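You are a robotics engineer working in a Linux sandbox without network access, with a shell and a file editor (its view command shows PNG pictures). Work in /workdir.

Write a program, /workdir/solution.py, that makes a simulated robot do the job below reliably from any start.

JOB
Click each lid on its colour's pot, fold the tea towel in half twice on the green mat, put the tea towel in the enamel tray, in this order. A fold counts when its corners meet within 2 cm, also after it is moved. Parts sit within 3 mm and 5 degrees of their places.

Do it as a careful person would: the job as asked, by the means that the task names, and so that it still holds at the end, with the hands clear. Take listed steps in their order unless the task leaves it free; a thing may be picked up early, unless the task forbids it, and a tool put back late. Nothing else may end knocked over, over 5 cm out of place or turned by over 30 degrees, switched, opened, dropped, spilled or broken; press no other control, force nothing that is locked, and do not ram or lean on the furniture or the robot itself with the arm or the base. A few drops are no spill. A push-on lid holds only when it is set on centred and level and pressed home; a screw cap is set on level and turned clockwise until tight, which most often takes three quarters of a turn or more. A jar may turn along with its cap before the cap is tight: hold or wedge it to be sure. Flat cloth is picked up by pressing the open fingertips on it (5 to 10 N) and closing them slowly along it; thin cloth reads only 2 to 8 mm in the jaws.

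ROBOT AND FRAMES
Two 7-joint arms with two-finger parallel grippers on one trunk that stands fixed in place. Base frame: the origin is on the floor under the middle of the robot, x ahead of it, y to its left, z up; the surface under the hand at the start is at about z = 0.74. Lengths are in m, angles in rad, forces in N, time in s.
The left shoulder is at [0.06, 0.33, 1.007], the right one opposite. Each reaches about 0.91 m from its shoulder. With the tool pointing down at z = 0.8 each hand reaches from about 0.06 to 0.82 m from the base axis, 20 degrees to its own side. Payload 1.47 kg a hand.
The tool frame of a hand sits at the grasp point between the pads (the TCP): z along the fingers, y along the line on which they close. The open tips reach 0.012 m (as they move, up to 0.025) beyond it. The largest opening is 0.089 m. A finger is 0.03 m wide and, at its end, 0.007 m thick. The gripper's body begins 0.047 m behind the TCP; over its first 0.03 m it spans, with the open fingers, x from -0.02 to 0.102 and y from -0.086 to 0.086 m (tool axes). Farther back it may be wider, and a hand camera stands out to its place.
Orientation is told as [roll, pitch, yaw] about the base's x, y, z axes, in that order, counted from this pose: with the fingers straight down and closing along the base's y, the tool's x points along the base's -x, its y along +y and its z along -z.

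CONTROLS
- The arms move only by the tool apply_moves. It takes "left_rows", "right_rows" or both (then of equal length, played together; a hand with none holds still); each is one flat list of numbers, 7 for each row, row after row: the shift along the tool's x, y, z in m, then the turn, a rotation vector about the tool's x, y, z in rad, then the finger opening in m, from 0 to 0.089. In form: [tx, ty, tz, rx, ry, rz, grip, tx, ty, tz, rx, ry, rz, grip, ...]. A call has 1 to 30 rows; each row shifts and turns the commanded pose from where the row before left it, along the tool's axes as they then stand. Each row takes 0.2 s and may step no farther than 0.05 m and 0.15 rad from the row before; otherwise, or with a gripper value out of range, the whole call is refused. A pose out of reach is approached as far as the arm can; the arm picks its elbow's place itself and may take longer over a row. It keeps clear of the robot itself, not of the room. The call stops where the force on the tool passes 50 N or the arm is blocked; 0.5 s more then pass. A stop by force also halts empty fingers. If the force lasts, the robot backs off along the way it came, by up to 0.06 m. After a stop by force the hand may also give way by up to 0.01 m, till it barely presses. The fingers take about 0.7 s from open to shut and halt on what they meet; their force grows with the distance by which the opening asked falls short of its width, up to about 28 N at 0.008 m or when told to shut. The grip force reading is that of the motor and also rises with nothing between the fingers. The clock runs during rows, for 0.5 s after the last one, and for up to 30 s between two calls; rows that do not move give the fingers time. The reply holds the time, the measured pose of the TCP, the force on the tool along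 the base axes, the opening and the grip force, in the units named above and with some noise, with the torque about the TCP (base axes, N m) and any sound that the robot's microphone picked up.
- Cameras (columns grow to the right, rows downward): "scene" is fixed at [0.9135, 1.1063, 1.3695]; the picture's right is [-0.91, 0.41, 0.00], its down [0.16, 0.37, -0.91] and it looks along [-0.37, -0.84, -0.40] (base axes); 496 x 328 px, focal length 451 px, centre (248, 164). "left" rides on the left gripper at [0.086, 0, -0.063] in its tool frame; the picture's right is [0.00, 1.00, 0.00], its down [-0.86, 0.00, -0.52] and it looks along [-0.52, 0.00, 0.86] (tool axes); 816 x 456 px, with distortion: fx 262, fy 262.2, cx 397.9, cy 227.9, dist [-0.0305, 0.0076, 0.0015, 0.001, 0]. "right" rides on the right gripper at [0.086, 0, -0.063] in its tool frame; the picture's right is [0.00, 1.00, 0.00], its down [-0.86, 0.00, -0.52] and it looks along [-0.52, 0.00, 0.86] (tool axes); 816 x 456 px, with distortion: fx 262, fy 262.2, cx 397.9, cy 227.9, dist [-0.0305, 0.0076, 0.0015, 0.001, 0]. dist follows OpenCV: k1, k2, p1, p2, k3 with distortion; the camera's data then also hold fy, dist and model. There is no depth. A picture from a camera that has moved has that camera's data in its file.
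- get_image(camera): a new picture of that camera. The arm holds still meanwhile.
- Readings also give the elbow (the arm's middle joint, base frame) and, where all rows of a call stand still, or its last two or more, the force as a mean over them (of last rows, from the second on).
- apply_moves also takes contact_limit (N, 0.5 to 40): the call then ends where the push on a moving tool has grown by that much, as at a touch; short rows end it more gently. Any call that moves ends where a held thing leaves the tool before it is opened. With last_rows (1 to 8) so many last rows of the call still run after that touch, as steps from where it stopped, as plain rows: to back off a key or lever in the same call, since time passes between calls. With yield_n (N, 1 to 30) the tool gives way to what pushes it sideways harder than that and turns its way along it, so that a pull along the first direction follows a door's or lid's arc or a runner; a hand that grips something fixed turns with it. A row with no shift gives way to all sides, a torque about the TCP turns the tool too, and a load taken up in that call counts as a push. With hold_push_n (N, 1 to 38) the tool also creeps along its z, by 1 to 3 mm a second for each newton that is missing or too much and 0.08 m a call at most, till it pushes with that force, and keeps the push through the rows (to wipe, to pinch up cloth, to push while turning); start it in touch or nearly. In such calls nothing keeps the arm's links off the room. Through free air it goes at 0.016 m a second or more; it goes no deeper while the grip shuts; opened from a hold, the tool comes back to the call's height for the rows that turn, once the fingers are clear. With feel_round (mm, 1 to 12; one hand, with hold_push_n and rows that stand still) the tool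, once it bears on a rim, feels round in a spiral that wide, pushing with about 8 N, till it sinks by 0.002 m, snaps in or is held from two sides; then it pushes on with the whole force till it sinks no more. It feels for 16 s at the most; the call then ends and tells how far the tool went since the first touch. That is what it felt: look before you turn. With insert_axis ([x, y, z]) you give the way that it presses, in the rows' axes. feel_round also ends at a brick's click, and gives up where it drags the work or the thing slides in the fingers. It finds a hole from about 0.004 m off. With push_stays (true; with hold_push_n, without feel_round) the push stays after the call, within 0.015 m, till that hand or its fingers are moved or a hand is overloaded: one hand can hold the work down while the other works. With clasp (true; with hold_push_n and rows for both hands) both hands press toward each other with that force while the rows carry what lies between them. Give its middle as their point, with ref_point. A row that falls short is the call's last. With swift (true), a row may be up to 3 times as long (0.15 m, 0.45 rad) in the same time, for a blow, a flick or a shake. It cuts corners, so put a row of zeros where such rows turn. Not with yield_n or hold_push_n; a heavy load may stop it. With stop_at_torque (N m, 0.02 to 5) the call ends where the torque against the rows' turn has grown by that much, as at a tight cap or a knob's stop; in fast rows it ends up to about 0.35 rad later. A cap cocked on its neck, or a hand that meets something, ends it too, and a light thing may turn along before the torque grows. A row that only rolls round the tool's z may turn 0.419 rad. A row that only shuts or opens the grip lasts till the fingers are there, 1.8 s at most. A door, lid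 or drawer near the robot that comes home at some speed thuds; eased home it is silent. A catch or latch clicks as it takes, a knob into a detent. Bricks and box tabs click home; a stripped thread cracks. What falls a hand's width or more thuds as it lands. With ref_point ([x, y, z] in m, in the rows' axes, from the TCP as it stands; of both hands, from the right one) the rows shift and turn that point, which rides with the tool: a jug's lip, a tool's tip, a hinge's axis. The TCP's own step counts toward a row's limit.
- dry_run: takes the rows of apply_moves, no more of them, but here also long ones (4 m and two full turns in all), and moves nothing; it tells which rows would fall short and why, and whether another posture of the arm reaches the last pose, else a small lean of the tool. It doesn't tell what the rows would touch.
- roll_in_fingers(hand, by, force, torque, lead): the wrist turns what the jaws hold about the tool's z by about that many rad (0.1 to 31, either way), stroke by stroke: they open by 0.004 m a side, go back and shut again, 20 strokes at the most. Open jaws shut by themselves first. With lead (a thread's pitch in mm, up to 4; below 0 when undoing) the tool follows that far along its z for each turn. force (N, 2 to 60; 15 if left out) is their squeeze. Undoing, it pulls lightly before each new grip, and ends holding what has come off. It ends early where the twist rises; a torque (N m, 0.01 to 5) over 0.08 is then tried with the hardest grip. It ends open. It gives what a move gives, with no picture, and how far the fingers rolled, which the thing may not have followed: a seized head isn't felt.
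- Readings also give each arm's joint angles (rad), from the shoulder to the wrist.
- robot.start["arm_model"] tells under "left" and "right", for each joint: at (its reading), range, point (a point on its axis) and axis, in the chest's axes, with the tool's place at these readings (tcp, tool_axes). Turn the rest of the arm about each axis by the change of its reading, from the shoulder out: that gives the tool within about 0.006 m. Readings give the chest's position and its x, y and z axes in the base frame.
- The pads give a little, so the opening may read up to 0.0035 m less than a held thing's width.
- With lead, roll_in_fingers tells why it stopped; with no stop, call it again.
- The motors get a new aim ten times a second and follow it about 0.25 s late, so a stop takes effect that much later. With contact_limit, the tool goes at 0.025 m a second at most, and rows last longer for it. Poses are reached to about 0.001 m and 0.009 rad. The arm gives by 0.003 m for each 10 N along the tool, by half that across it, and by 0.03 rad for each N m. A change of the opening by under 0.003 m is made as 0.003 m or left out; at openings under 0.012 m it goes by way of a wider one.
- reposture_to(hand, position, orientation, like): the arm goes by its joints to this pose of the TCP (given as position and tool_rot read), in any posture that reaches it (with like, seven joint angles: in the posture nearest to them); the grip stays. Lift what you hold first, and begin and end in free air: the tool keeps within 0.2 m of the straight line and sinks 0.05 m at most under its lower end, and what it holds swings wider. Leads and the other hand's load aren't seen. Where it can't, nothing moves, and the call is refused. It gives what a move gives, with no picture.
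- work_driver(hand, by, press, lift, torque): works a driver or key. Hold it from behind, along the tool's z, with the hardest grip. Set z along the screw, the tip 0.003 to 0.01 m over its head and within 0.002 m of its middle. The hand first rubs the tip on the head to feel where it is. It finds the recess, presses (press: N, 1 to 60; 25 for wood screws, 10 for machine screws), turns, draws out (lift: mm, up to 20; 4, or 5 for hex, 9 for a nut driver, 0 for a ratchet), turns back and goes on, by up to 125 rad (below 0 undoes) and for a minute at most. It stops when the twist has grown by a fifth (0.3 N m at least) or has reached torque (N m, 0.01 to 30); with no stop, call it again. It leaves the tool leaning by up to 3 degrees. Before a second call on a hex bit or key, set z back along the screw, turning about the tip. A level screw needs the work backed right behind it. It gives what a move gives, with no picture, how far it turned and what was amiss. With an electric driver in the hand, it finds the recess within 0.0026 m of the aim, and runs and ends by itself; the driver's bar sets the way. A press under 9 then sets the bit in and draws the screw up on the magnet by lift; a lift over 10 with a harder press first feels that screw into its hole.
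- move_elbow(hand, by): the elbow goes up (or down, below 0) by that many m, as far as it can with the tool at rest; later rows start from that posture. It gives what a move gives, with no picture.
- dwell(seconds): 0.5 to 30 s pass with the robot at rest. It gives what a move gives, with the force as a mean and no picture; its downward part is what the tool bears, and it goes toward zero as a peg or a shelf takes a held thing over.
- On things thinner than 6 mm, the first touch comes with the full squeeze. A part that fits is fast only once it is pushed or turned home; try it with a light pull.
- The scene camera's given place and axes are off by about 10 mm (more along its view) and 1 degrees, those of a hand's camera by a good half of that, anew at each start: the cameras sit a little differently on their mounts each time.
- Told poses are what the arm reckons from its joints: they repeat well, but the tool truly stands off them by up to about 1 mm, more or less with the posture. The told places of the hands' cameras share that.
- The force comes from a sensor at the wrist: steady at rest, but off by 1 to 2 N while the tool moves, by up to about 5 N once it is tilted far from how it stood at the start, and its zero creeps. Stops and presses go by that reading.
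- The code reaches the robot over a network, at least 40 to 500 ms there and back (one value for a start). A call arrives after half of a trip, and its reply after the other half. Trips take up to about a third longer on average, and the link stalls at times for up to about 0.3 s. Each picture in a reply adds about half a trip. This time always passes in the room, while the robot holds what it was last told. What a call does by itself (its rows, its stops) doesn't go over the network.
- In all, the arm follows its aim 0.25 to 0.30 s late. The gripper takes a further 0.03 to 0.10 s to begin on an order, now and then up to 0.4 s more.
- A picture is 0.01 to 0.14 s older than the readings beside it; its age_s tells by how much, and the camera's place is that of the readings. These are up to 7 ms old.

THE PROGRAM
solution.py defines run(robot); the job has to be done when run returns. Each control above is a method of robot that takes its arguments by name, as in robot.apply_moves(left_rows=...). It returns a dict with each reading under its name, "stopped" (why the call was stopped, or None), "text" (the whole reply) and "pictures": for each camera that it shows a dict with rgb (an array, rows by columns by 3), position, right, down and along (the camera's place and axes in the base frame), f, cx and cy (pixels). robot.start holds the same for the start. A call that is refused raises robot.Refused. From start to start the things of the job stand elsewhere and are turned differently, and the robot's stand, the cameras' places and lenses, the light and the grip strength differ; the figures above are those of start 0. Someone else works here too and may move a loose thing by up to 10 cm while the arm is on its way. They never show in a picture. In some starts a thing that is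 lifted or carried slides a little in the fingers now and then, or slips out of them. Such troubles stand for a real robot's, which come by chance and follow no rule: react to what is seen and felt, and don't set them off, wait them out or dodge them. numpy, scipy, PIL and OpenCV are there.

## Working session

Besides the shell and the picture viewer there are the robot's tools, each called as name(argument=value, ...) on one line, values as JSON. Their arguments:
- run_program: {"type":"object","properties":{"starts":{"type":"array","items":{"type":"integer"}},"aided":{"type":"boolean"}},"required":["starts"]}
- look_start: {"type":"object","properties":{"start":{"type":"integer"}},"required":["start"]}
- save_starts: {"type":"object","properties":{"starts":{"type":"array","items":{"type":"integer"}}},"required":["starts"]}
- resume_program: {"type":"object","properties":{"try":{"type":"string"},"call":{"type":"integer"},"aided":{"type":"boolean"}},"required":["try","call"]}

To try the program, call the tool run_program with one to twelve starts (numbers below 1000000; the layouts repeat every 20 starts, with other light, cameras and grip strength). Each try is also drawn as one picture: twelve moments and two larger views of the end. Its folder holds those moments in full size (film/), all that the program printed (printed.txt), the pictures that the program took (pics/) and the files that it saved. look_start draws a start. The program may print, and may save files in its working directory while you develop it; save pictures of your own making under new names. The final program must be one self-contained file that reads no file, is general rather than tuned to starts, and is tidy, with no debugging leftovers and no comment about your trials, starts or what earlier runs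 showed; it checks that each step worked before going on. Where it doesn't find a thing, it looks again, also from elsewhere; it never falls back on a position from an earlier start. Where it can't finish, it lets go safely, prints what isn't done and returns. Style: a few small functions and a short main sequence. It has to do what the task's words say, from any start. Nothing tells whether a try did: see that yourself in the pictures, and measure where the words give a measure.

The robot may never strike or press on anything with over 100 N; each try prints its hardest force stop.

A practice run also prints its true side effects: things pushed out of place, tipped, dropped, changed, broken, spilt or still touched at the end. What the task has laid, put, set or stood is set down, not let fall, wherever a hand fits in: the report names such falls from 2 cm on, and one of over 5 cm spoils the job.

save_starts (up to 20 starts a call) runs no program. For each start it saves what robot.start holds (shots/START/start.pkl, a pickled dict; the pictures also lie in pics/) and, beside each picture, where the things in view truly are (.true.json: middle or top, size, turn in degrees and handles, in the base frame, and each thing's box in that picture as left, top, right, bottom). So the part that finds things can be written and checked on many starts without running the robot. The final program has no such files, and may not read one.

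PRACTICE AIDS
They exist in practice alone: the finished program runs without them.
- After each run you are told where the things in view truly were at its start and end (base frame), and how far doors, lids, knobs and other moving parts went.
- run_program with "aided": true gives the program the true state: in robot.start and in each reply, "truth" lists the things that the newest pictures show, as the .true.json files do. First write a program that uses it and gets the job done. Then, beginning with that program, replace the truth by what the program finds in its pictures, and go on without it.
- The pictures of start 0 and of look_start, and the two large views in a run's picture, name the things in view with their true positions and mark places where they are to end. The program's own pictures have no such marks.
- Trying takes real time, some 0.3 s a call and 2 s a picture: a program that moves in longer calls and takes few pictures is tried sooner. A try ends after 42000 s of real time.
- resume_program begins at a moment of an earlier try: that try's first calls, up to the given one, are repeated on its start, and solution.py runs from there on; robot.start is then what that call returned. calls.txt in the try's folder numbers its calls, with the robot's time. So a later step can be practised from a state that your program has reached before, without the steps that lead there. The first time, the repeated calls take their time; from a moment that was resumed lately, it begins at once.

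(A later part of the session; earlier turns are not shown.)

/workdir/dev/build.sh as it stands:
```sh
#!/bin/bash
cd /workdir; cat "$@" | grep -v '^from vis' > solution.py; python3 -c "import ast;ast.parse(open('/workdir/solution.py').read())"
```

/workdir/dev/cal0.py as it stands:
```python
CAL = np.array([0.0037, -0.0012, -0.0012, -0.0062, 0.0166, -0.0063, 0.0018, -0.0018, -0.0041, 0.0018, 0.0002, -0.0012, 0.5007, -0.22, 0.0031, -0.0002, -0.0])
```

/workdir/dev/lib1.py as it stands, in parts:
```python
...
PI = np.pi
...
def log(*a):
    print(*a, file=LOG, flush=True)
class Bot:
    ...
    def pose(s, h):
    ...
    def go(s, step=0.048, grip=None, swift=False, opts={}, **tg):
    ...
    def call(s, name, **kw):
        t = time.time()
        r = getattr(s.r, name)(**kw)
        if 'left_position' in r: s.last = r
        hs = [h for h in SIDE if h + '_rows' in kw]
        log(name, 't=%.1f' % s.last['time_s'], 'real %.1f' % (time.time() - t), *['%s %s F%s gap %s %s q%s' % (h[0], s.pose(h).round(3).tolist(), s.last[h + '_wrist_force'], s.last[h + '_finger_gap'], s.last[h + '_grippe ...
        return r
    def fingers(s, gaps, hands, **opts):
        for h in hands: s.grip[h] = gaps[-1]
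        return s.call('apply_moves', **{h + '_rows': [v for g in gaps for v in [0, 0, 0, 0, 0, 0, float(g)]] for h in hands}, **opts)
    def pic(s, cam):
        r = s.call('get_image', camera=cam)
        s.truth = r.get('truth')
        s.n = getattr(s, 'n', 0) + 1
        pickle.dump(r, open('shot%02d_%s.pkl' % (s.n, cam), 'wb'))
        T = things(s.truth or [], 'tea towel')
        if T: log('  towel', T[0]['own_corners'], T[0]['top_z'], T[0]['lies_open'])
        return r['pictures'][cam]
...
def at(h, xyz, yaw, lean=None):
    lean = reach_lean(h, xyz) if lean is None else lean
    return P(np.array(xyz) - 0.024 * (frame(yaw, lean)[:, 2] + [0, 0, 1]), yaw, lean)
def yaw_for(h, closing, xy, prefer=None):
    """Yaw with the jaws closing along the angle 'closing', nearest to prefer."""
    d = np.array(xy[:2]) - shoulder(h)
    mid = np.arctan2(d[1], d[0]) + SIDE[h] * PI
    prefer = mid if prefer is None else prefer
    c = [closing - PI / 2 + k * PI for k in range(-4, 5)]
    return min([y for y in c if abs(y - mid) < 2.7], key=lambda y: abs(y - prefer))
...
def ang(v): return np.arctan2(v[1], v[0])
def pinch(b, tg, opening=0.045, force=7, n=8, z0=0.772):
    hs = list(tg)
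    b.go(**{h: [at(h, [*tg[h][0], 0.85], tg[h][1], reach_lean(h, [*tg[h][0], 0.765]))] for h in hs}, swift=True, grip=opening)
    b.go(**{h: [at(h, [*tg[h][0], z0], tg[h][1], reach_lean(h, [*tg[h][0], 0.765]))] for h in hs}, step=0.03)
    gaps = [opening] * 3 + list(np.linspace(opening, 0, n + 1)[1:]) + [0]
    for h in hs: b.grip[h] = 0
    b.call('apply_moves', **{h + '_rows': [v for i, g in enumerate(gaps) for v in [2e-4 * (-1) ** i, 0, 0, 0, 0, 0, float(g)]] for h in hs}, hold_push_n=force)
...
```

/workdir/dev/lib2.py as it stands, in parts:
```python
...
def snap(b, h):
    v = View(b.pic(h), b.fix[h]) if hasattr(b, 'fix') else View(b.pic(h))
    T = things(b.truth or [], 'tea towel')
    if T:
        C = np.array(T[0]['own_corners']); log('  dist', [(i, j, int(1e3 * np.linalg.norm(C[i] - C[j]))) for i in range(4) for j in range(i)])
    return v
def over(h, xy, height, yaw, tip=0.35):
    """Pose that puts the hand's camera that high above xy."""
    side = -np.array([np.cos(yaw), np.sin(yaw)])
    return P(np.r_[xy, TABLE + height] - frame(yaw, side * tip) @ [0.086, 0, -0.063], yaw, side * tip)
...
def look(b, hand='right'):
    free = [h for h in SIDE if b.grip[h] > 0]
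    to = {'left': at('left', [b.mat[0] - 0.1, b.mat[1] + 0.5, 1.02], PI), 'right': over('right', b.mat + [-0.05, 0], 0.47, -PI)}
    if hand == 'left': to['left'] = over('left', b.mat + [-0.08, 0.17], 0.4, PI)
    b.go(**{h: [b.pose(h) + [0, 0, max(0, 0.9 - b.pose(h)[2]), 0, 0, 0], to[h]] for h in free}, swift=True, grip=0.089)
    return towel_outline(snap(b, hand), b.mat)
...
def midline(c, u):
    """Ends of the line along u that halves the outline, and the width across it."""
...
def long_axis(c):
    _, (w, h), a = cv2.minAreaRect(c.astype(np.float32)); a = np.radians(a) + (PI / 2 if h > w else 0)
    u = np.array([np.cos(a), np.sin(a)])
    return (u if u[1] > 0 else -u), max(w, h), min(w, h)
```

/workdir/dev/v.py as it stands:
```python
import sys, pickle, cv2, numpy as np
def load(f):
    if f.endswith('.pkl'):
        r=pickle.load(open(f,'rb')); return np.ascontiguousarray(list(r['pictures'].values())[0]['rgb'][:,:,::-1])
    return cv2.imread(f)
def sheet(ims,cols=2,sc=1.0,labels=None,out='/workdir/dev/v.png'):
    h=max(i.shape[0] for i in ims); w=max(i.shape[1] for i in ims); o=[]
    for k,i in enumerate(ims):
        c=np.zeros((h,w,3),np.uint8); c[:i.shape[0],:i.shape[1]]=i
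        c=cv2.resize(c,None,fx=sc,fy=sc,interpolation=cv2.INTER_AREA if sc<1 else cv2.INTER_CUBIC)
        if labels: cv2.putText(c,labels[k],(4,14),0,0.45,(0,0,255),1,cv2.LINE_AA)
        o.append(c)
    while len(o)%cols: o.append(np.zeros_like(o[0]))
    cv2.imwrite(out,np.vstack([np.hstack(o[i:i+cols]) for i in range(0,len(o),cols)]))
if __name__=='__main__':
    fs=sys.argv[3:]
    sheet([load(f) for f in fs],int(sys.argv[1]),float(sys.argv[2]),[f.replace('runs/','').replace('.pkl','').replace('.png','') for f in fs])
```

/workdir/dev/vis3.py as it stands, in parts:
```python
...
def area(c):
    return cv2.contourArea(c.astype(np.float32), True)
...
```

View /workdir/dev/v.png

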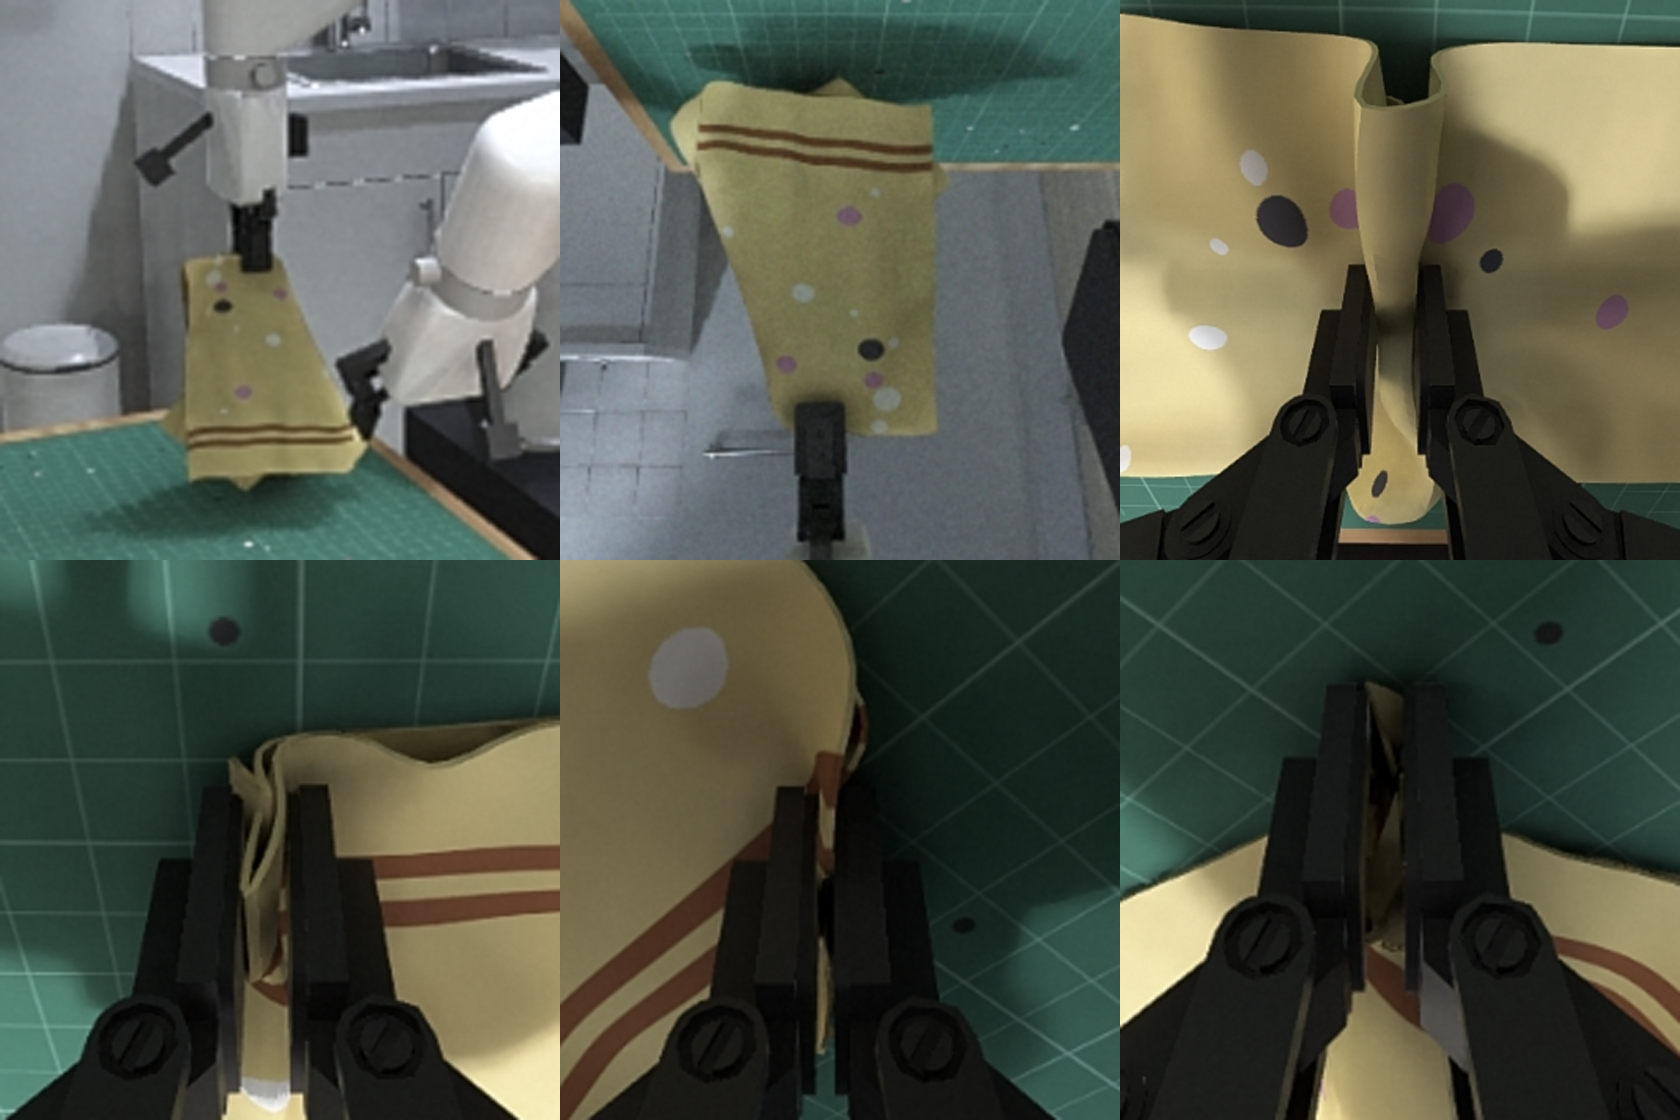

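```bash
cd /workdir; grep -n -A32 'FOLD 2' runs/007_start0/log.txt | cut -c1-200; grep -c . runs/007_start0/calls.txt; sed -n '60,80p' runs/007_start0/calls.txt | cut -c1-160; ls runs/007_start0/shot*|tr '\n' ' '
```

```text
131:FOLD 2 area 0.0692 L 0.440 W 0.170 w 0.436 even 1.00 [array([ 0.32638482, -0.21260455]), array([ 0.4870454 , -0.21195939])]
132-apply_moves t=134.9 real 3.1 r [0.407, -0.212, 0.85, -3.11, 0.0, -0.004] F[-0.1, -0.9, 0.1] gap 0.0444 0.0 q[-0.2, -0.2, 0.5, 2.6, 0.1, 0.7, 0.2] 
133-apply_moves t=137.0 real 5.4 r [0.407, -0.211, 0.777, -3.11, 0.002, 0.005] F[-0.1, -0.7, -0.1] gap 0.0444 0.0 q[-0.2, 0.1, 0.5, 2.6, -0.1, 0.5, 0.3] 
134-apply_moves t=142.4 real 36.6 r [0.41, -0.21, 0.767, -3.114, 0.007, 0.009] F[-0.5, 0.2, 7.2] gap 0.0019 28.0 q[-0.2, 0.1, 0.5, 2.6, -0.1, 0.4, 0.4] 
135-get_image t=142.4 real 4.2 
136-  towel [[0.487, -0.011, 0.746], [0.48, -0.407, 0.741], [0.475, -0.41, 0.741], [0.361, -0.107, 0.741]] 0.77 0.47
137-  dist [(1, 0, 396), (2, 0, 399), (2, 1, 5), (3, 0, 158), (3, 1, 322), (3, 2, 323)]
138-apply_moves t=144.7 real 20.0 r [0.406, -0.3, 1.018, -3.14, -0.003, -0.0] F[0.0, -0.7, -0.4] gap 0.0019 28.0 q[-0.2, -0.5, 0.3, 2.3, 0.1, 1.3, -0.0] 
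139-get_image t=144.7 real 2.8 
140-  towel [[0.482, -0.296, 0.792], [0.468, -0.322, 0.799], [0.39, -0.352, 0.741], [0.328, -0.296, 0.807]] 1.01 0.1
141-get_image t=144.7 real 5.2 
142-  towel [[0.482, -0.283, 0.792], [0.471, -0.309, 0.798], [0.391, -0.352, 0.741], [0.328, -0.306, 0.808]] 1.01 0.1
143-  dist [(1, 0, 28), (2, 0, 125), (2, 1, 107), (3, 0, 156), (3, 1, 143), (3, 2, 102)]
144-apply_moves t=147.9 real 31.7 r [0.406, -0.029, 0.774, -3.14, 0.002, 0.0] F[0.0, -0.7, 3.7] gap 0.0024 28.0 q[0.1, 0.4, 0.6, 2.3, -0.4, 0.6, 1.0] 
145-apply_moves t=149.5 real 21.5 r [0.406, -0.031, 0.772, -3.14, -0.002, -0.007] F[-0.4, -0.6, 0.1] gap 0.0304 0.2 q[0.1, 0.4, 0.6, 2.3, -0.4, 0.6, 1.0] 
146-apply_moves t=151.0 real 11.4 r [0.406, -0.031, 0.813, -3.14, -0.002, -0.007] F[-0.2, -0.4, -0.1] gap 0.0304 0.0 q[0.1, 0.3, 0.7, 2.3, -0.3, 0.7, 0.9] 
147-apply_moves t=153.3 real 7.3 l [0.4, 0.281, 1.02, 3.143, 0.004, 0.004] F[0.3, 0.0, 0.4] gap 0.0888 0.1 q[0.1, -0.5, 0.0, 2.3, 0.0, 1.3, 0.1] r [0.391, -0.221, 1.12, -3.141, 0.347, 0.004] F[-0.1, -
148-get_image t=153.3 real 2.3 
149-  towel [[0.484, -0.217, 0.741], [0.471, -0.229, 0.741], [0.336, -0.306, 0.741], [0.321, -0.198, 0.741]] 0.778 0.3
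150-  dist [(1, 0, 17), (2, 0, 172), (2, 1, 155), (3, 0, 164), (3, 1, 153), (3, 2, 109)]
151-CARRY area 0.0422 L 0.325 W 0.191 w 0.177 even 0.17 [array([ 0.33132127, -0.30041689]), array([ 0.47616624, -0.00932227])]
152-apply_moves t=155.5 real 5.9 r [0.452, -0.29, 0.969, -4.714, 0.004, -0.099] F[0.3, -0.5, 0.0] gap 0.0888 0.0 q[-0.6, -0.3, 0.7, 2.3, 0.1, 1.1, 1.6] 
153-get_image t=155.5 real 1.8 
154-  towel [[0.484, -0.217, 0.741], [0.471, -0.229, 0.741], [0.336, -0.306, 0.741], [0.321, -0.198, 0.741]] 0.778 0.3
155-  dist [(1, 0, 17), (2, 0, 172), (2, 1, 155), (3, 0, 164), (3, 1, 153), (3, 2, 109)]
156-apply_moves t=157.2 real 4.0 l [0.468, -0.027, 0.852, 2.651, -0.003, -0.001] F[1.6, -0.1, 0.9] gap 0.06 0.1 q[0.4, 0.4, 0.3, 1.9, -0.2, 0.9, 0.3] 
157-apply_moves t=158.6 real 3.8 l [0.465, -0.027, 0.784, 2.649, 0.002, -0.005] F[0.2, 0.5, 0.6] gap 0.06 0.1 q[0.4, 0.5, 0.3, 2.0, -0.2, 0.7, 0.4] 
158-apply_moves t=164.3 real 65.3 l [0.466, -0.028, 0.767, 2.641, 0.003, -0.005] F[-1.4, 0.3, 6.7] gap 0.0029 23.2 q[0.5, 0.5, 0.3, 1.9, -0.2, 0.7, 0.4] 
159-get_image t=164.3 real 5.6 
160-  towel [[0.486, -0.214, 0.741], [0.478, -0.217, 0.741], [0.332, -0.296, 0.741], [0.323, -0.192, 0.743]] 0.779 0.29
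161-  dist [(1, 0, 8), (2, 0, 174), (2, 1, 166), (3, 0, 164), (3, 1, 157), (3, 2, 104)]
162-apply_moves t=167.2 real 36.8 l [0.466, -0.106, 1.033, 3.143, -0.0, 0.005] F[0.3, -0.2, -0.5] gap 0.0029 23.4 q[0.6, 0.4, 0.3, 1.3, -0.1, 1.4, 0.9] 
163-get_image t=167.2 real 4.1 
97
60 109.8 s get_image
61 112.7 s apply_moves
62 114.0 s apply_moves
63 118.8 s apply_moves
64 121.5 s apply_moves
65 124.1 s apply_moves
66 124.3 s get_image
67 124.7 s get_image
68 127.4 s apply_moves
69 128.9 s apply_moves
70 130.2 s apply_moves
71 133.0 s apply_moves
72 133.2 s get_image
73 134.9 s apply_moves
74 137.0 s apply_moves
75 142.4 s apply_moves
76 142.6 s get_image
77 144.7 s apply_moves
78 144.9 s get_image
79 145.3 s get_image
80 147.9 s apply_moves
runs/007_start0/shot01_left.pkl runs/007_start0/shot02_right.pkl runs/007_start0/shot03_left.pkl runs/007_start0/shot04_right.pkl runs/007_start0/shot05_left.pkl runs/007_start0/shot06_right.pkl runs/007_start0/shot07_left.pkl runs/007_start0/shot08_left.pkl runs/007_start0/shot09_left.pkl runs/007_start0/shot10_right.pkl runs/007_start0/shot11_left.pkl runs/007_start0/shot12_scene.pkl runs/007_start0/shot13_right.pkl runs/007_start0/shot14_right.pkl runs/007_start0/shot15_right.pkl runs/007_start0/shot16_scene.pkl runs/007_start0/shot17_right.pkl runs/007_start0/shot18_right.pkl runs/007_start0/shot19_right.pkl runs/007_start0/shot20_scene.pkl runs/007_start0/shot21_right.pkl runs/007_start0/shot22_right.pkl runs/007_start0/shot23_right.pkl runs/007_start0/shot24_scene.pkl runs/007_start0/shot25_left.pkl runs/007_start0/shot26_right.pkl runs/007_start0/shot27_right.pkl runs/007_start0/shot28_right.pkl runs/007_start0/shot29_right.pkl runs/007_start0/shot30_left.pkl 
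```

```bash
cd /workdir; cat > dev/e9.py <<'EOF'
import os, random
def variant(n):
    for k in range(n):
        try:
            os.mkdir('/workdir/dev/lock/%d' % k); return k
        except FileExistsError: pass
    return random.randrange(n)
def squeeze(b, h, gaps, force):
    b.grip[h] = gaps[-1]
    b.call('apply_moves', **{h + '_rows': [v for i, g in enumerate(gaps) for v in [2e-4 * (-1) ** i, 0, 0, 0, 0, 0, float(g)]]}, hold_push_n=force)
def run(robot):
    b = Bot(robot); b.fix = {'left': CAL[:6], 'right': CAL[6:12]}; b.mat = CAL[12:14]
    var = variant(3); log('variant', var)
    if var == 0: p, a, o = np.array([0.487 - 0.018, -0.212]), PI / 2, 0.06
    if var == 1: p, a, o = np.array([0.487 - 0.022, -0.212]), 0, 0.052
    if var == 2: p, a, o = np.array([0.425, -0.212]), PI / 2, 0.065
    y0 = yaw_for('right', a, p, -PI - 0.1)
    pinch(b, {'right': (p, y0)}, o, 7 if var < 2 else 10, n=10, z0=0.768)
    snap(b, 'right')
    if var == 2:
        b.fingers([0.01, 0.02], ['right'])
        b.go(right=[b.pose('right') + [0, 0, 0.004, 0, 0, 0]]); b.fingers([0.035], ['right'])
        squeeze(b, 'right', [0.035] * 3 + [0.028, 0.021, 0.014, 0.007, 0, 0], 10)
        snap(b, 'right')
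    b.go(right=[at('right', [*p, 0.84], y0)])
    snap(b, 'right')
    b.go(right=[at('right', [*p, 1.02], y0)])
    b.pic('scene')
EOF
rm -rf dev/lock; mkdir dev/lock; dev/build.sh dev/lib1.py dev/vis.py dev/vis2.py dev/vis3.py dev/lib2.py dev/cal0.py dev/e9.py
```

```text
(no output)
```

resume_program(try="007_start0", call=71, aided=true)

```text
start 0: the program ran to its end; ended at 146 s after 8 calls; force stops 0; side effects: paint towel is still touched; picture: runs/012_start0/film.png
truly, at the start (base frame, m): pot lid middle [0.307, 0.209, 0.757], turned -90.0 degrees; pot lid middle [0.296, 0.409, 0.757], turned -54.0 degrees; pot lid middle [0.307, 0.147, 0.757], turned -90.0 degrees; pot lid middle [0.307, 0.27, 0.757], turned -90.0 degrees; pot lid middle [0.307, 0.332, 0.757], turned -90.0 degrees; tea towel middle [0.379, -0.346, 0.761], its own corners [[0.412, -0.306, 0.741], [0.424, -0.482, 0.745], [0.39, -0.353, 0.796], [0.312, -0.227, 0.741]], 25% lying open; green mat top [0.5, -0.22, 0.74], turned 90.0 degrees; enamel tray top [0.55, 0.27, 0.753], turned -90.0 degrees; finger paint set middle [0.385, 0.27, 0.769], turned -90.0 degrees; finger paint board middle [0.475, 0.27, 0.744], turned -90.0 degrees; enamel tray middle [0.55, 0.27, 0.761], turned -90.0 degrees
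truly, at the end (base frame, m): pot lid middle [0.307, 0.209, 0.757], turned -90.0 degrees; pot lid middle [0.296, 0.409, 0.757], turned -54.0 degrees; pot lid middle [0.307, 0.147, 0.757], turned -90.0 degrees; pot lid middle [0.307, 0.27, 0.757], turned -90.0 degrees; pot lid middle [0.307, 0.332, 0.757], turned -90.0 degrees; tea towel middle [0.455, -0.217, 0.841], its own corners [[0.518, -0.241, 0.804], [0.476, -0.254, 0.817], [0.497, -0.371, 0.741], [0.445, -0.1, 0.795]], 16% lying open; green mat top [0.5, -0.22, 0.74], turned 90.0 degrees; enamel tray top [0.55, 0.27, 0.753], turned -90.0 degrees; finger paint set middle [0.385, 0.27, 0.769], turned -90.0 degrees; finger paint board middle [0.475, 0.27, 0.744], turned -90.0 degrees; enamel tray middle [0.55, 0.27, 0.761], turned -90.0 degrees
```

resume_program(try="007_start0", call=71, aided=true)

```text
start 0: the program ran to its end; ended at 147 s after 8 calls; force stops 0; side effects: paint towel is still touched; picture: runs/013_start0/film.png
truly, at the start (base frame, m): pot lid middle [0.307, 0.209, 0.757], turned -90.0 degrees; pot lid middle [0.296, 0.409, 0.757], turned -54.0 degrees; pot lid middle [0.307, 0.147, 0.757], turned -90.0 degrees; pot lid middle [0.307, 0.27, 0.757], turned -90.0 degrees; pot lid middle [0.307, 0.332, 0.757], turned -90.0 degrees; tea towel middle [0.379, -0.346, 0.761], its own corners [[0.412, -0.306, 0.741], [0.424, -0.482, 0.745], [0.39, -0.353, 0.796], [0.312, -0.227, 0.741]], 25% lying open; green mat top [0.5, -0.22, 0.74], turned 90.0 degrees; enamel tray top [0.55, 0.27, 0.753], turned -90.0 degrees; finger paint set middle [0.385, 0.27, 0.769], turned -90.0 degrees; finger paint board middle [0.475, 0.27, 0.744], turned -90.0 degrees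; enamel tray middle [0.55, 0.27, 0.761], turned -90.0 degrees
truly, at the end (base frame, m): pot lid middle [0.307, 0.209, 0.757], turned -90.0 degrees; pot lid middle [0.296, 0.409, 0.757], turned -54.0 degrees; pot lid middle [0.307, 0.147, 0.757], turned -90.0 degrees; pot lid middle [0.307, 0.27, 0.757], turned -90.0 degrees; pot lid middle [0.307, 0.332, 0.757], turned -90.0 degrees; tea towel middle [0.463, -0.218, 0.893], its own corners [[0.518, -0.184, 0.833], [0.505, -0.221, 0.849], [0.501, -0.22, 0.84], [0.501, -0.196, 0.826]], 14% lying open; green mat top [0.5, -0.22, 0.74], turned 90.0 degrees; enamel tray top [0.55, 0.27, 0.753], turned -90.0 degrees; finger paint set middle [0.385, 0.27, 0.769], turned -90.0 degrees; finger paint board middle [0.475, 0.27, 0.744], turned -90.0 degrees; enamel tray middle [0.55, 0.27, 0.761], turned -90.0 degrees
```

resume_program(try="007_start0", call=71, aided=true)

```text
start 0: the program ran to its end; ended at 158 s after 13 calls; force stops 0; side effects: paint towel is still touched; picture: runs/014_start0/film.png
truly, at the start (base frame, m): pot lid middle [0.307, 0.209, 0.757], turned -90.0 degrees; pot lid middle [0.296, 0.409, 0.757], turned -54.0 degrees; pot lid middle [0.307, 0.147, 0.757], turned -90.0 degrees; pot lid middle [0.307, 0.27, 0.757], turned -90.0 degrees; pot lid middle [0.307, 0.332, 0.757], turned -90.0 degrees; tea towel middle [0.379, -0.346, 0.761], its own corners [[0.412, -0.306, 0.741], [0.424, -0.482, 0.745], [0.39, -0.353, 0.796], [0.312, -0.227, 0.741]], 25% lying open; green mat top [0.5, -0.22, 0.74], turned 90.0 degrees; enamel tray top [0.55, 0.27, 0.753], turned -90.0 degrees; finger paint set middle [0.385, 0.27, 0.769], turned -90.0 degrees; finger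 paint board middle [0.475, 0.27, 0.744], turned -90.0 degrees; enamel tray middle [0.55, 0.27, 0.761], turned -90.0 degrees
truly, at the end (base frame, m): pot lid middle [0.307, 0.209, 0.757], turned -90.0 degrees; pot lid middle [0.296, 0.409, 0.757], turned -54.0 degrees; pot lid middle [0.307, 0.147, 0.757], turned -90.0 degrees; pot lid middle [0.307, 0.27, 0.757], turned -90.0 degrees; pot lid middle [0.307, 0.332, 0.757], turned -90.0 degrees; tea towel middle [0.406, -0.21, 0.911], its own corners [[0.487, -0.195, 0.812], [0.477, -0.22, 0.817], [0.471, -0.216, 0.814], [0.439, -0.194, 0.813]], 8% lying open; green mat top [0.5, -0.22, 0.74], turned 90.0 degrees; enamel tray top [0.55, 0.27, 0.753], turned -90.0 degrees; finger paint set middle [0.385, 0.27, 0.769], turned -90.0 degrees; finger paint board middle [0.475, 0.27, 0.744], turned -90.0 degrees; enamel tray middle [0.55, 0.27, 0.761], turned -90.0 degrees
```

```bash
cd /workdir; cat runs/01[234]*/log.txt | cut -c1-130 | grep -v 'get_image\|dist'; python3 - <<'EOF'
import sys,glob; sys.path.insert(0,'dev')
from v import *
ims=[]
for r in sorted(glob.glob('runs/01[234]*')):
    fs=sorted(glob.glob(r+'/shot*'))[-3:]
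    ims+=[cv2.resize(load(f)[20:200,130:310] if 'scene' in f else load(f)[100:456,220:576],(450,450),interpolation=cv2.INTER_CUBIC) for f in fs]
sheet(ims,3)
EOF
```

```text
variant 0
apply_moves t=135.1 real 7.0 r [0.47, -0.212, 0.85, -3.141, 0.004, 0.0] F[0.0, -0.4, -0.1] gap 0.06 0.0 q[-0.2, 0.0, 0.5, 2.4, -0.
apply_moves t=136.5 real 6.5 r [0.469, -0.211, 0.768, -3.141, -0.0, -0.0] F[-0.2, -0.4, 0.3] gap 0.06 0.2 q[-0.2, 0.3, 0.4, 2.4, -
apply_moves t=141.8 real 62.4 r [0.47, -0.211, 0.768, -3.141, 0.002, -0.002] F[-1.3, -0.6, 7.8] gap 0.0108 26.6 q[-0.2, 0.3, 0.4, 
  towel [[0.504, -0.019, 0.745], [0.498, -0.396, 0.741], [0.494, -0.393, 0.741], [0.366, -0.107, 0.741]] 0.766 0.47
apply_moves t=144.1 real 11.0 r [0.467, -0.212, 0.835, -3.144, -0.002, 0.004] F[-0.2, -0.5, 0.0] gap 0.01 24.2 q[-0.2, 0.1, 0.5, 2
  towel [[0.519, -0.04, 0.745], [0.515, -0.363, 0.741], [0.498, -0.388, 0.741], [0.365, -0.107, 0.741]] 0.828 0.46
apply_moves t=146.0 real 10.3 r [0.47, -0.212, 1.02, -3.141, -0.003, -0.0] F[0.0, -0.2, -0.6] gap 0.01 24.0 q[-0.2, -0.2, 0.5, 2.1
  towel [[0.494, -0.226, 0.8], [0.472, -0.257, 0.817], [0.497, -0.371, 0.741], [0.459, -0.103, 0.794]] 1.015 0.15
variant 1
apply_moves t=134.8 real 2.9 r [0.466, -0.212, 0.85, -4.716, -0.004, 0.002] F[0.1, -0.4, 0.1] gap 0.052 0.2 q[-0.7, 0.0, 1.0, 2.4,
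apply_moves t=136.9 real 6.2 r [0.466, -0.212, 0.768, -4.714, 0.007, -0.002] F[0.0, -0.8, -0.1] gap 0.052 0.0 q[-0.5, 0.3, 0.8, 2.
apply_moves t=142.3 real 30.2 r [0.468, -0.211, 0.77, -4.707, 0.012, -0.006] F[-0.1, -1.8, 9.2] gap 0.0079 24.2 q[-0.5, 0.3, 0.8, 
  towel [[0.489, 0.001, 0.745], [0.484, -0.421, 0.741], [0.479, -0.42, 0.741], [0.367, -0.104, 0.741]] 0.764 0.47
apply_moves t=144.3 real 17.3 r [0.464, -0.213, 0.836, -4.716, -0.005, 0.003] F[-0.1, -0.3, -0.2] gap 0.0043 27.7 q[-0.7, 0.1, 1.0
  towel [[0.523, -0.04, 0.745], [0.511, -0.395, 0.741], [0.505, -0.398, 0.741], [0.382, -0.11, 0.741]] 0.829 0.4
apply_moves t=146.3 real 14.4 r [0.465, -0.213, 1.02, -4.716, -0.004, 0.003] F[0.1, -0.4, -0.5] gap 0.0043 28.0 q[-0.7, -0.3, 0.9,
  towel [[0.537, -0.205, 0.842], [0.518, -0.219, 0.852], [0.513, -0.217, 0.841], [0.507, -0.199, 0.829]] 1.014 0.13
variant 2
apply_moves t=134.6 real 2.8 r [0.426, -0.212, 0.85, -3.143, -0.002, 0.003] F[-0.3, -0.3, 0.4] gap 0.0648 0.0 q[-0.2, -0.1, 0.5, 2
apply_moves t=136.7 real 7.9 r [0.426, -0.212, 0.768, -3.143, 0.004, -0.002] F[0.1, -0.7, 0.1] gap 0.0648 0.2 q[-0.2, 0.2, 0.5, 2.
apply_moves t=146.5 real 120.7 r [0.429, -0.211, 0.767, -3.141, 0.012, 0.0] F[1.2, -1.1, 7.4] gap 0.006 2.7 q[-0.2, 0.2, 0.5, 2.6,
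  towel [[0.497, -0.027, 0.746], [0.487, -0.392, 0.741], [0.483, -0.389, 0.741], [0.368, -0.119, 0.741]] 0.777 0.44
apply_moves t=148.6 real 21.2 r [0.429, -0.211, 0.768, -3.143, 0.012, 0.002] F[-0.1, -0.6, 2.3] gap 0.0199 0.1 q[-0.2, 0.2, 0.5, 2
apply_moves t=149.6 real 10.1 r [0.427, -0.211, 0.768, -3.143, 0.002, -0.003] F[0.5, -0.6, 2.2] gap 0.0199 0.2 q[-0.2, 0.2, 0.5, 2
apply_moves t=150.7 real 10.0 r [0.427, -0.211, 0.767, -3.143, 0.002, -0.003] F[-0.2, -0.9, 1.9] gap 0.0348 0.0 q[-0.2, 0.2, 0.5, 
apply_moves t=154.3 real 33.8 r [0.429, -0.21, 0.767, -3.142, 0.009, -0.002] F[-0.8, -0.7, 11.0] gap 0.0036 27.0 q[-0.2, 0.2, 0.5,
  towel [[0.499, -0.029, 0.746], [0.488, -0.391, 0.741], [0.484, -0.388, 0.741], [0.368, -0.123, 0.741]] 0.777 0.44
apply_moves t=155.8 real 15.4 r [0.422, -0.213, 0.836, -3.143, -0.005, 0.0] F[-0.2, -0.7, -0.1] gap 0.0036 27.3 q[-0.2, -0.1, 0.5,
  towel [[0.506, -0.065, 0.745], [0.488, -0.361, 0.741], [0.484, -0.358, 0.741], [0.362, -0.138, 0.741]] 0.841 0.39
apply_moves t=157.7 real 23.1 r [0.425, -0.211, 1.021, -3.143, -0.003, 0.0] F[-0.3, -0.5, -0.6] gap 0.0036 27.7 q[-0.2, -0.3, 0.4,
  towel [[0.481, -0.212, 0.81], [0.475, -0.218, 0.816], [0.47, -0.216, 0.814], [0.437, -0.196, 0.813]] 1.026 0.07
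```

View /workdir/dev/v.png

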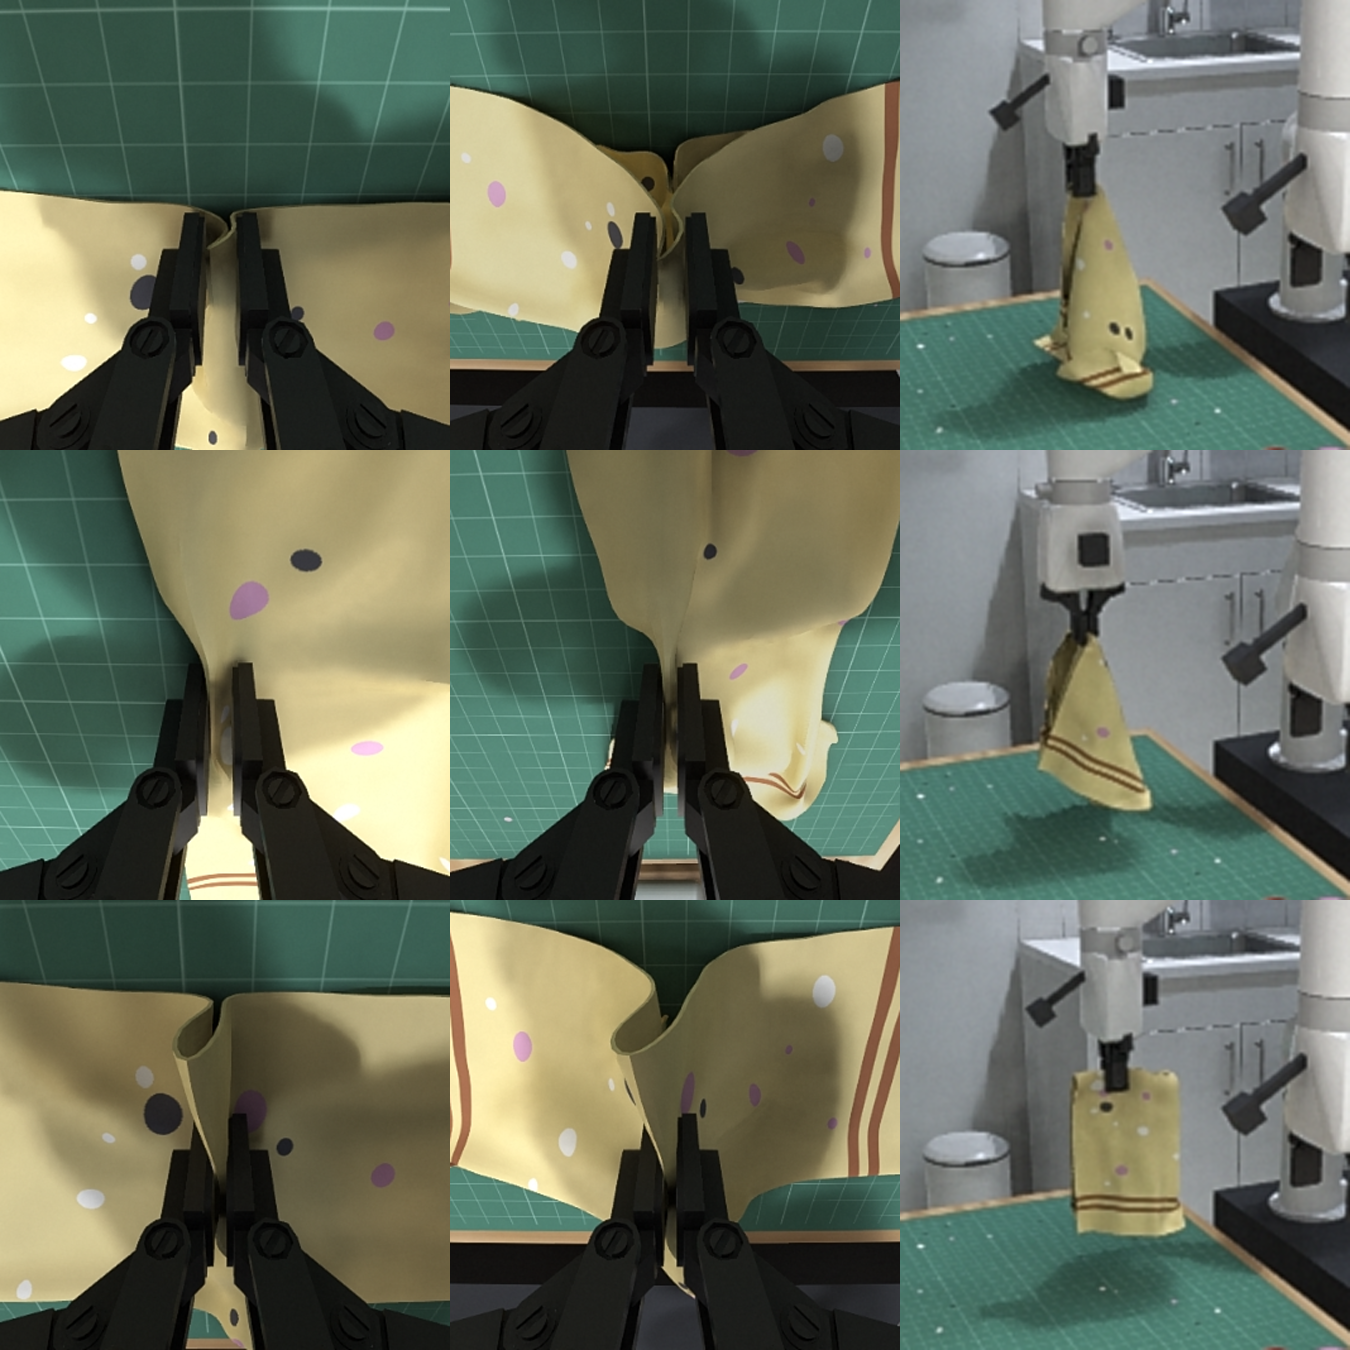

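```bash
cd /workdir; cat > dev/e10.py <<'EOF'
import os, random
def variant(n):
    for k in range(n):
        try:
            os.mkdir('/workdir/dev/lock/%d' % k); return k
        except FileExistsError: pass
    return random.randrange(n)
def squeeze(b, h, opening, force):
    gaps = [opening] * 2 + list(np.linspace(opening, 0, int(opening / 0.0065) + 1)) + [0]
    b.grip[h] = 0
    b.call('apply_moves', **{h + '_rows': [v for i, g in enumerate(gaps) for v in [2e-4 * (-1) ** i, 0, 0, 0, 0, 0, float(g)]]}, hold_push_n=force)
def gather(b, h, p, yaw, opening, force, lo, hi):
    b.go(**{h: [at(h, [*p, 0.83], yaw)]}, swift=True, grip=opening)
    b.go(**{h: [at(h, [*p, 0.77], yaw)]}, step=0.03)
    squeeze(b, h, opening, force)
    for _ in range(3):
        b.go(**{h: [b.pose(h) + [0, 0, 0.009, 0, 0, 0]]})
        snap(b, h)
        if lo < b.last[h + '_finger_gap'] < hi: return True
        b.fingers([0.015, 0.03], [h])
        squeeze(b, h, 0.03, force)
def lay_packet(b, h, x, y, z, yaw, extra, lean):
    """Lays what hangs from the hand toward +y, to end with the hand at x, y over a floor at z."""
    b.go(**{h: [at(h, [x, y - 0.2 - extra, z + 0.27], yaw)]})
    b.pic('scene')
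    way = [(0.2 + extra, 0.235, 0), (0.17 + extra, 0.2, 0), (0.03, 0.06, lean), (0, 0.036, lean)]
    b.go(**{h: [at(h, [x, y - dy, z + dz], yaw, np.array([0, -a])) for dy, dz, a in way]})
    snap(b, h)
    b.fingers([0.015, 0.025], [h])
    b.go(**{h: [b.pose(h) + [0, 0.02 + 0.03 * lean, 0.03, 0, 0, 0]]}, step=0.015)
def run(robot):
    b = Bot(robot); b.fix = {'left': CAL[:6], 'right': CAL[6:12]}; b.mat = CAL[12:14]
    var = variant(3); log('variant', var); yl = b.mat[1] + 0.32
    p = np.array([0.42, -0.212])
    gather(b, 'right', p, -PI, 0.065, 10, 0.0027, 0.005)
    b.go(right=[at('right', [*p, 0.85], -PI)])
    lay_packet(b, 'right', p[0], yl - 0.12, 0.74, -PI, 0.07, [0, 0.5, 0.5][var])
    c, stripes = look(b)
    u, L, W = long_axis(c); ends, w, even = midline(c, u)
    log('CARRY', 'area %.4f L %.3f W %.3f w %.3f even %.2f' % (area(c), L, W, w, even), ends)
    b.go(right=[over('right', b.mat + [-0.05, -0.1], 0.3, -1.5 * PI, 0.1)], swift=True); snap(b, 'right')
    d, o = [(0.022, 0.055), (0.03, 0.07), (0.015, 0.04)][var]
    p = ends[1] - d * u + [0.005, 0]
    gather(b, 'left', p, yaw_for('left', ang(u), p, PI), o, 10, 0.003, 0.009)
    t = b.mat + [0.05, 0.49]
    b.go(left=[at('left', [*p, 0.85], PI), at('left', [p[0], p[1] - 0.08, 1.01], PI)])
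    snap(b, 'right')
    lay_packet(b, 'left', t[0], t[1] + 0.085, 0.753, PI, 0.05, [0, 0.5, 0.5][var])
    b.go(left=[at('left', [t[0], t[1] + 0.1, 0.9], PI), over('left', t - [0.03, 0], 0.3, PI)], swift=True, grip=0.089); snap(b, 'left')
EOF
rm -rf dev/lock; mkdir dev/lock; dev/build.sh dev/lib1.py dev/vis.py dev/vis2.py dev/vis3.py dev/lib2.py dev/cal0.py dev/e10.py
```

```text
(no output)
```

resume_program(try="007_start0", call=71, aided=true)

```text
start 0: the program ran to its end; ended at 198 s after 35 calls; force stops 0; side effects: none; picture: runs/015_start0/film.png
truly, at the start (base frame, m): pot lid middle [0.307, 0.209, 0.757], turned -90.0 degrees; pot lid middle [0.296, 0.409, 0.757], turned -54.0 degrees; pot lid middle [0.307, 0.147, 0.757], turned -90.0 degrees; pot lid middle [0.307, 0.27, 0.757], turned -90.0 degrees; pot lid middle [0.307, 0.332, 0.757], turned -90.0 degrees; tea towel middle [0.379, -0.346, 0.761], its own corners [[0.412, -0.306, 0.741], [0.424, -0.482, 0.745], [0.39, -0.353, 0.796], [0.312, -0.227, 0.741]], 25% lying open; green mat top [0.5, -0.22, 0.74], turned 90.0 degrees; enamel tray top [0.55, 0.27, 0.753], turned -90.0 degrees; finger paint set middle [0.385, 0.27, 0.769], turned -90.0 degrees; finger paint board middle [0.475, 0.27, 0.744], turned -90.0 degrees; enamel tray middle [0.55, 0.27, 0.761], turned -90.0 degrees
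truly, at the end (base frame, m): pot lid middle [0.307, 0.209, 0.757], turned -90.0 degrees; pot lid middle [0.296, 0.409, 0.757], turned -54.0 degrees; pot lid middle [0.307, 0.147, 0.757], turned -90.0 degrees; pot lid middle [0.307, 0.27, 0.757], turned -90.0 degrees; pot lid middle [0.307, 0.332, 0.757], turned -90.0 degrees; tea towel middle [0.545, 0.274, 0.758], its own corners [[0.652, 0.187, 0.754], [0.61, 0.175, 0.763], [0.61, 0.175, 0.761], [0.61, 0.18, 0.76]], 27% lying open; green mat top [0.5, -0.22, 0.74], turned 90.0 degrees; enamel tray top [0.55, 0.27, 0.753], turned -90.0 degrees; finger paint set middle [0.385, 0.27, 0.769], turned -90.0 degrees; finger paint board middle [0.475, 0.27, 0.744], turned -90.0 degrees; enamel tray middle [0.55, 0.27, 0.761], turned -90.0 degrees; drying rack middle [0.58, 0.615, 0.754], turned -90.0 degrees
```

```bash
cd /workdir; cat runs/015*/log.txt | cut -c1-130 | grep -v 'get_image'; python3 dev/v.py 3 0.75 runs/015*/shot*
```

```text
variant 0
apply_moves t=134.4 real 2.8 r [0.421, -0.211, 0.832, -3.14, 0.003, 0.0] F[0.2, -0.1, 0.7] gap 0.0648 0.2 q[-0.2, -0.1, 0.5, 2.6, 
apply_moves t=136.5 real 9.2 r [0.42, -0.213, 0.769, -3.143, -0.002, 0.0] F[-0.1, -0.7, -0.1] gap 0.0648 0.0 q[-0.2, 0.1, 0.5, 2.6
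apply_moves t=140.2 real 31.8 r [0.423, -0.211, 0.767, -3.142, 0.005, 0.002] F[-1.2, 0.0, 10.8] gap 0.0108 28.0 q[-0.2, 0.1, 0.5, 
apply_moves t=141.2 real 11.5 r [0.42, -0.212, 0.772, -3.142, 0.005, 0.002] F[-0.4, -0.4, -0.3] gap 0.01 26.3 q[-0.2, 0.1, 0.5, 2.
  towel [[0.492, -0.023, 0.745], [0.485, -0.396, 0.741], [0.481, -0.392, 0.741], [0.366, -0.119, 0.741]] 0.778 0.44
  dist [(1, 0, 373), (2, 0, 369), (2, 1, 5), (3, 0, 158), (3, 1, 301), (3, 2, 296)]
apply_moves t=147.7 real 47.5 r [0.42, -0.212, 0.772, -3.141, -0.005, -0.002] F[-0.2, -0.6, 0.0] gap 0.03 0.0 q[-0.2, 0.1, 0.5, 2.
apply_moves t=155.4 real 72.2 r [0.422, -0.211, 0.767, -3.147, 0.009, 0.002] F[-0.4, 0.0, 8.5] gap 0.006 5.2 q[-0.2, 0.1, 0.5, 2.6
apply_moves t=156.9 real 12.9 r [0.42, -0.212, 0.772, -3.147, -0.0, -0.0] F[-0.1, -0.5, 0.2] gap 0.004 28.2 q[-0.2, 0.1, 0.5, 2.6,
  towel [[0.507, -0.038, 0.745], [0.487, -0.388, 0.741], [0.484, -0.385, 0.741], [0.373, -0.126, 0.741]] 0.784 0.43
  dist [(1, 0, 350), (2, 0, 347), (2, 1, 4), (3, 0, 160), (3, 1, 285), (3, 2, 281)]
apply_moves t=158.4 real 14.8 r [0.42, -0.212, 0.851, -3.14, -0.002, 0.002] F[0.2, -0.6, -0.6] gap 0.004 27.8 q[-0.2, -0.1, 0.5, 2
apply_moves t=160.0 real 18.9 r [0.42, -0.29, 1.01, -3.138, -0.002, -0.0] F[-0.1, -0.8, -0.6] gap 0.004 27.9 q[-0.2, -0.4, 0.3, 2.
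  towel [[0.512, -0.259, 0.814], [0.479, -0.292, 0.808], [0.475, -0.288, 0.804], [0.461, -0.269, 0.809]] 1.019 0.06
apply_moves t=162.9 real 31.4 r [0.421, -0.02, 0.776, -3.143, 0.0, 0.002] F[-0.6, -0.9, 0.3] gap 0.004 28.2 q[0.1, 0.4, 0.6, 2.2, 
  towel [[0.519, -0.179, 0.741], [0.472, -0.201, 0.745], [0.474, -0.198, 0.744], [0.463, -0.188, 0.742]] 0.786 0.26
  dist [(1, 0, 52), (2, 0, 48), (2, 1, 3), (3, 0, 56), (3, 1, 16), (3, 2, 14)]
apply_moves t=164.8 real 14.2 r [0.421, -0.02, 0.776, -3.142, 0.0, 0.002] F[-0.2, -0.5, -0.1] gap 0.0248 0.1 q[0.1, 0.4, 0.6, 2.2,
apply_moves t=166.1 real 11.9 r [0.421, 0.0, 0.807, -3.143, 0.0, 0.002] F[-0.4, -0.8, 0.0] gap 0.0248 0.2 q[0.1, 0.4, 0.6, 2.1, -0
apply_moves t=168.4 real 5.6 l [0.4, 0.282, 1.02, 3.143, 0.003, 0.004] F[0.2, -0.1, 0.5] gap 0.0888 0.2 q[0.1, -0.5, 0.0, 2.3, 0.0
  towel [[0.519, -0.179, 0.741], [0.472, -0.201, 0.745], [0.474, -0.198, 0.744], [0.463, -0.188, 0.743]] 0.769 0.28
  dist [(1, 0, 52), (2, 0, 48), (2, 1, 3), (3, 0, 56), (3, 1, 15), (3, 2, 14)]
CARRY area 0.0394 L 0.228 W 0.198 w 0.192 even 0.47 [array([ 0.42138485, -0.20880756]), array([0.40807753, 0.01562307])]
apply_moves t=171.4 real 5.8 r [0.45, -0.24, 0.97, -4.716, 0.004, -0.096] F[0.1, -0.6, -0.1] gap 0.0888 0.1 q[-0.5, -0.3, 0.7, 2.3
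  towel [[0.519, -0.179, 0.741], [0.472, -0.201, 0.745], [0.474, -0.198, 0.744], [0.463, -0.188, 0.743]] 0.769 0.28
  dist [(1, 0, 52), (2, 0, 48), (2, 1, 3), (3, 0, 56), (3, 1, 15), (3, 2, 14)]
apply_moves t=173.3 real 3.6 l [0.415, -0.008, 0.831, 3.213, 0.0, -0.002] F[0.5, -0.3, 0.5] gap 0.0548 0.1 q[0.4, 0.3, 0.4, 2.1, -
apply_moves t=174.7 real 4.3 l [0.414, -0.006, 0.77, 3.221, -0.002, -0.002] F[0.3, -0.2, 0.6] gap 0.0548 0.1 q[0.4, 0.4, 0.3, 2.2,
apply_moves t=183.8 real 116.5 l [0.417, -0.007, 0.768, 3.224, 0.013, -0.004] F[0.6, 1.2, 10.8] gap 0.0079 12.6 q[0.4, 0.4, 0.3, 2
apply_moves t=184.8 real 14.4 l [0.415, -0.006, 0.771, 3.223, 0.005, 0.0] F[0.1, 0.2, 0.4] gap 0.0067 9.4 q[0.4, 0.4, 0.3, 2.2, -0
  towel [[0.518, -0.167, 0.741], [0.472, -0.185, 0.746], [0.473, -0.183, 0.745], [0.463, -0.173, 0.743]] 0.778 0.26
  dist [(1, 0, 49), (2, 0, 47), (2, 1, 2), (3, 0, 55), (3, 1, 15), (3, 2, 14)]
apply_moves t=187.1 real 23.7 l [0.415, -0.085, 1.01, 3.141, -0.005, 0.002] F[0.3, -0.3, 0.0] gap 0.0067 8.6 q[0.5, 0.3, 0.5, 1.6,
  towel [[0.504, -0.066, 0.801], [0.461, -0.09, 0.799], [0.467, -0.085, 0.795], [0.461, -0.074, 0.802]] 1.012 0.06
  dist [(1, 0, 49), (2, 0, 42), (2, 1, 8), (3, 0, 43), (3, 1, 16), (3, 2, 14)]
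apply_moves t=189.2 real 16.6 l [0.551, 0.104, 1.023, 3.138, -0.0, -0.005] F[0.1, -0.5, 0.2] gap 0.0067 9.2 q[0.2, 0.2, 0.3, 1.6, 
  towel [[0.639, 0.106, 0.812], [0.599, 0.079, 0.813], [0.604, 0.082, 0.808], [0.602, 0.098, 0.816]] 1.024 0.07
apply_moves t=191.9 real 29.5 l [0.55, 0.356, 0.79, 3.147, 0.004, 0.003] F[0.0, -0.5, 0.8] gap 0.0067 9.6 q[-0.1, 0.3, 0.1, 2.2, -
  towel [[0.652, 0.187, 0.754], [0.61, 0.175, 0.763], [0.61, 0.176, 0.761], [0.61, 0.18, 0.761]] 0.792 0.26
  dist [(1, 0, 44), (2, 0, 43), (2, 1, 2), (3, 0, 43), (3, 1, 5), (3, 2, 4)]
apply_moves t=193.8 real 19.4 l [0.55, 0.356, 0.79, 3.149, 0.004, 0.005] F[0.1, 0.0, 0.7] gap 0.0248 0.1 q[-0.1, 0.3, 0.1, 2.2, -0
apply_moves t=195.2 real 15.1 l [0.55, 0.376, 0.82, 3.149, 0.005, 0.005] F[0.1, -0.4, 0.6] gap 0.0248 0.0 q[-0.2, 0.3, 0.1, 2.1, -
apply_moves t=197.2 real 5.6 l [0.462, 0.271, 0.951, 3.136, 0.347, -0.004] F[0.5, -0.2, 0.4] gap 0.0888 0.1 q[-0.1, -0.4, 0.2, 2.6
  towel [[0.652, 0.187, 0.754], [0.61, 0.175, 0.763], [0.61, 0.175, 0.761], [0.61, 0.18, 0.76]] 0.782 0.27
  dist [(1, 0, 44), (2, 0, 44), (2, 1, 2), (3, 0, 43), (3, 1, 5), (3, 2, 5)]
```

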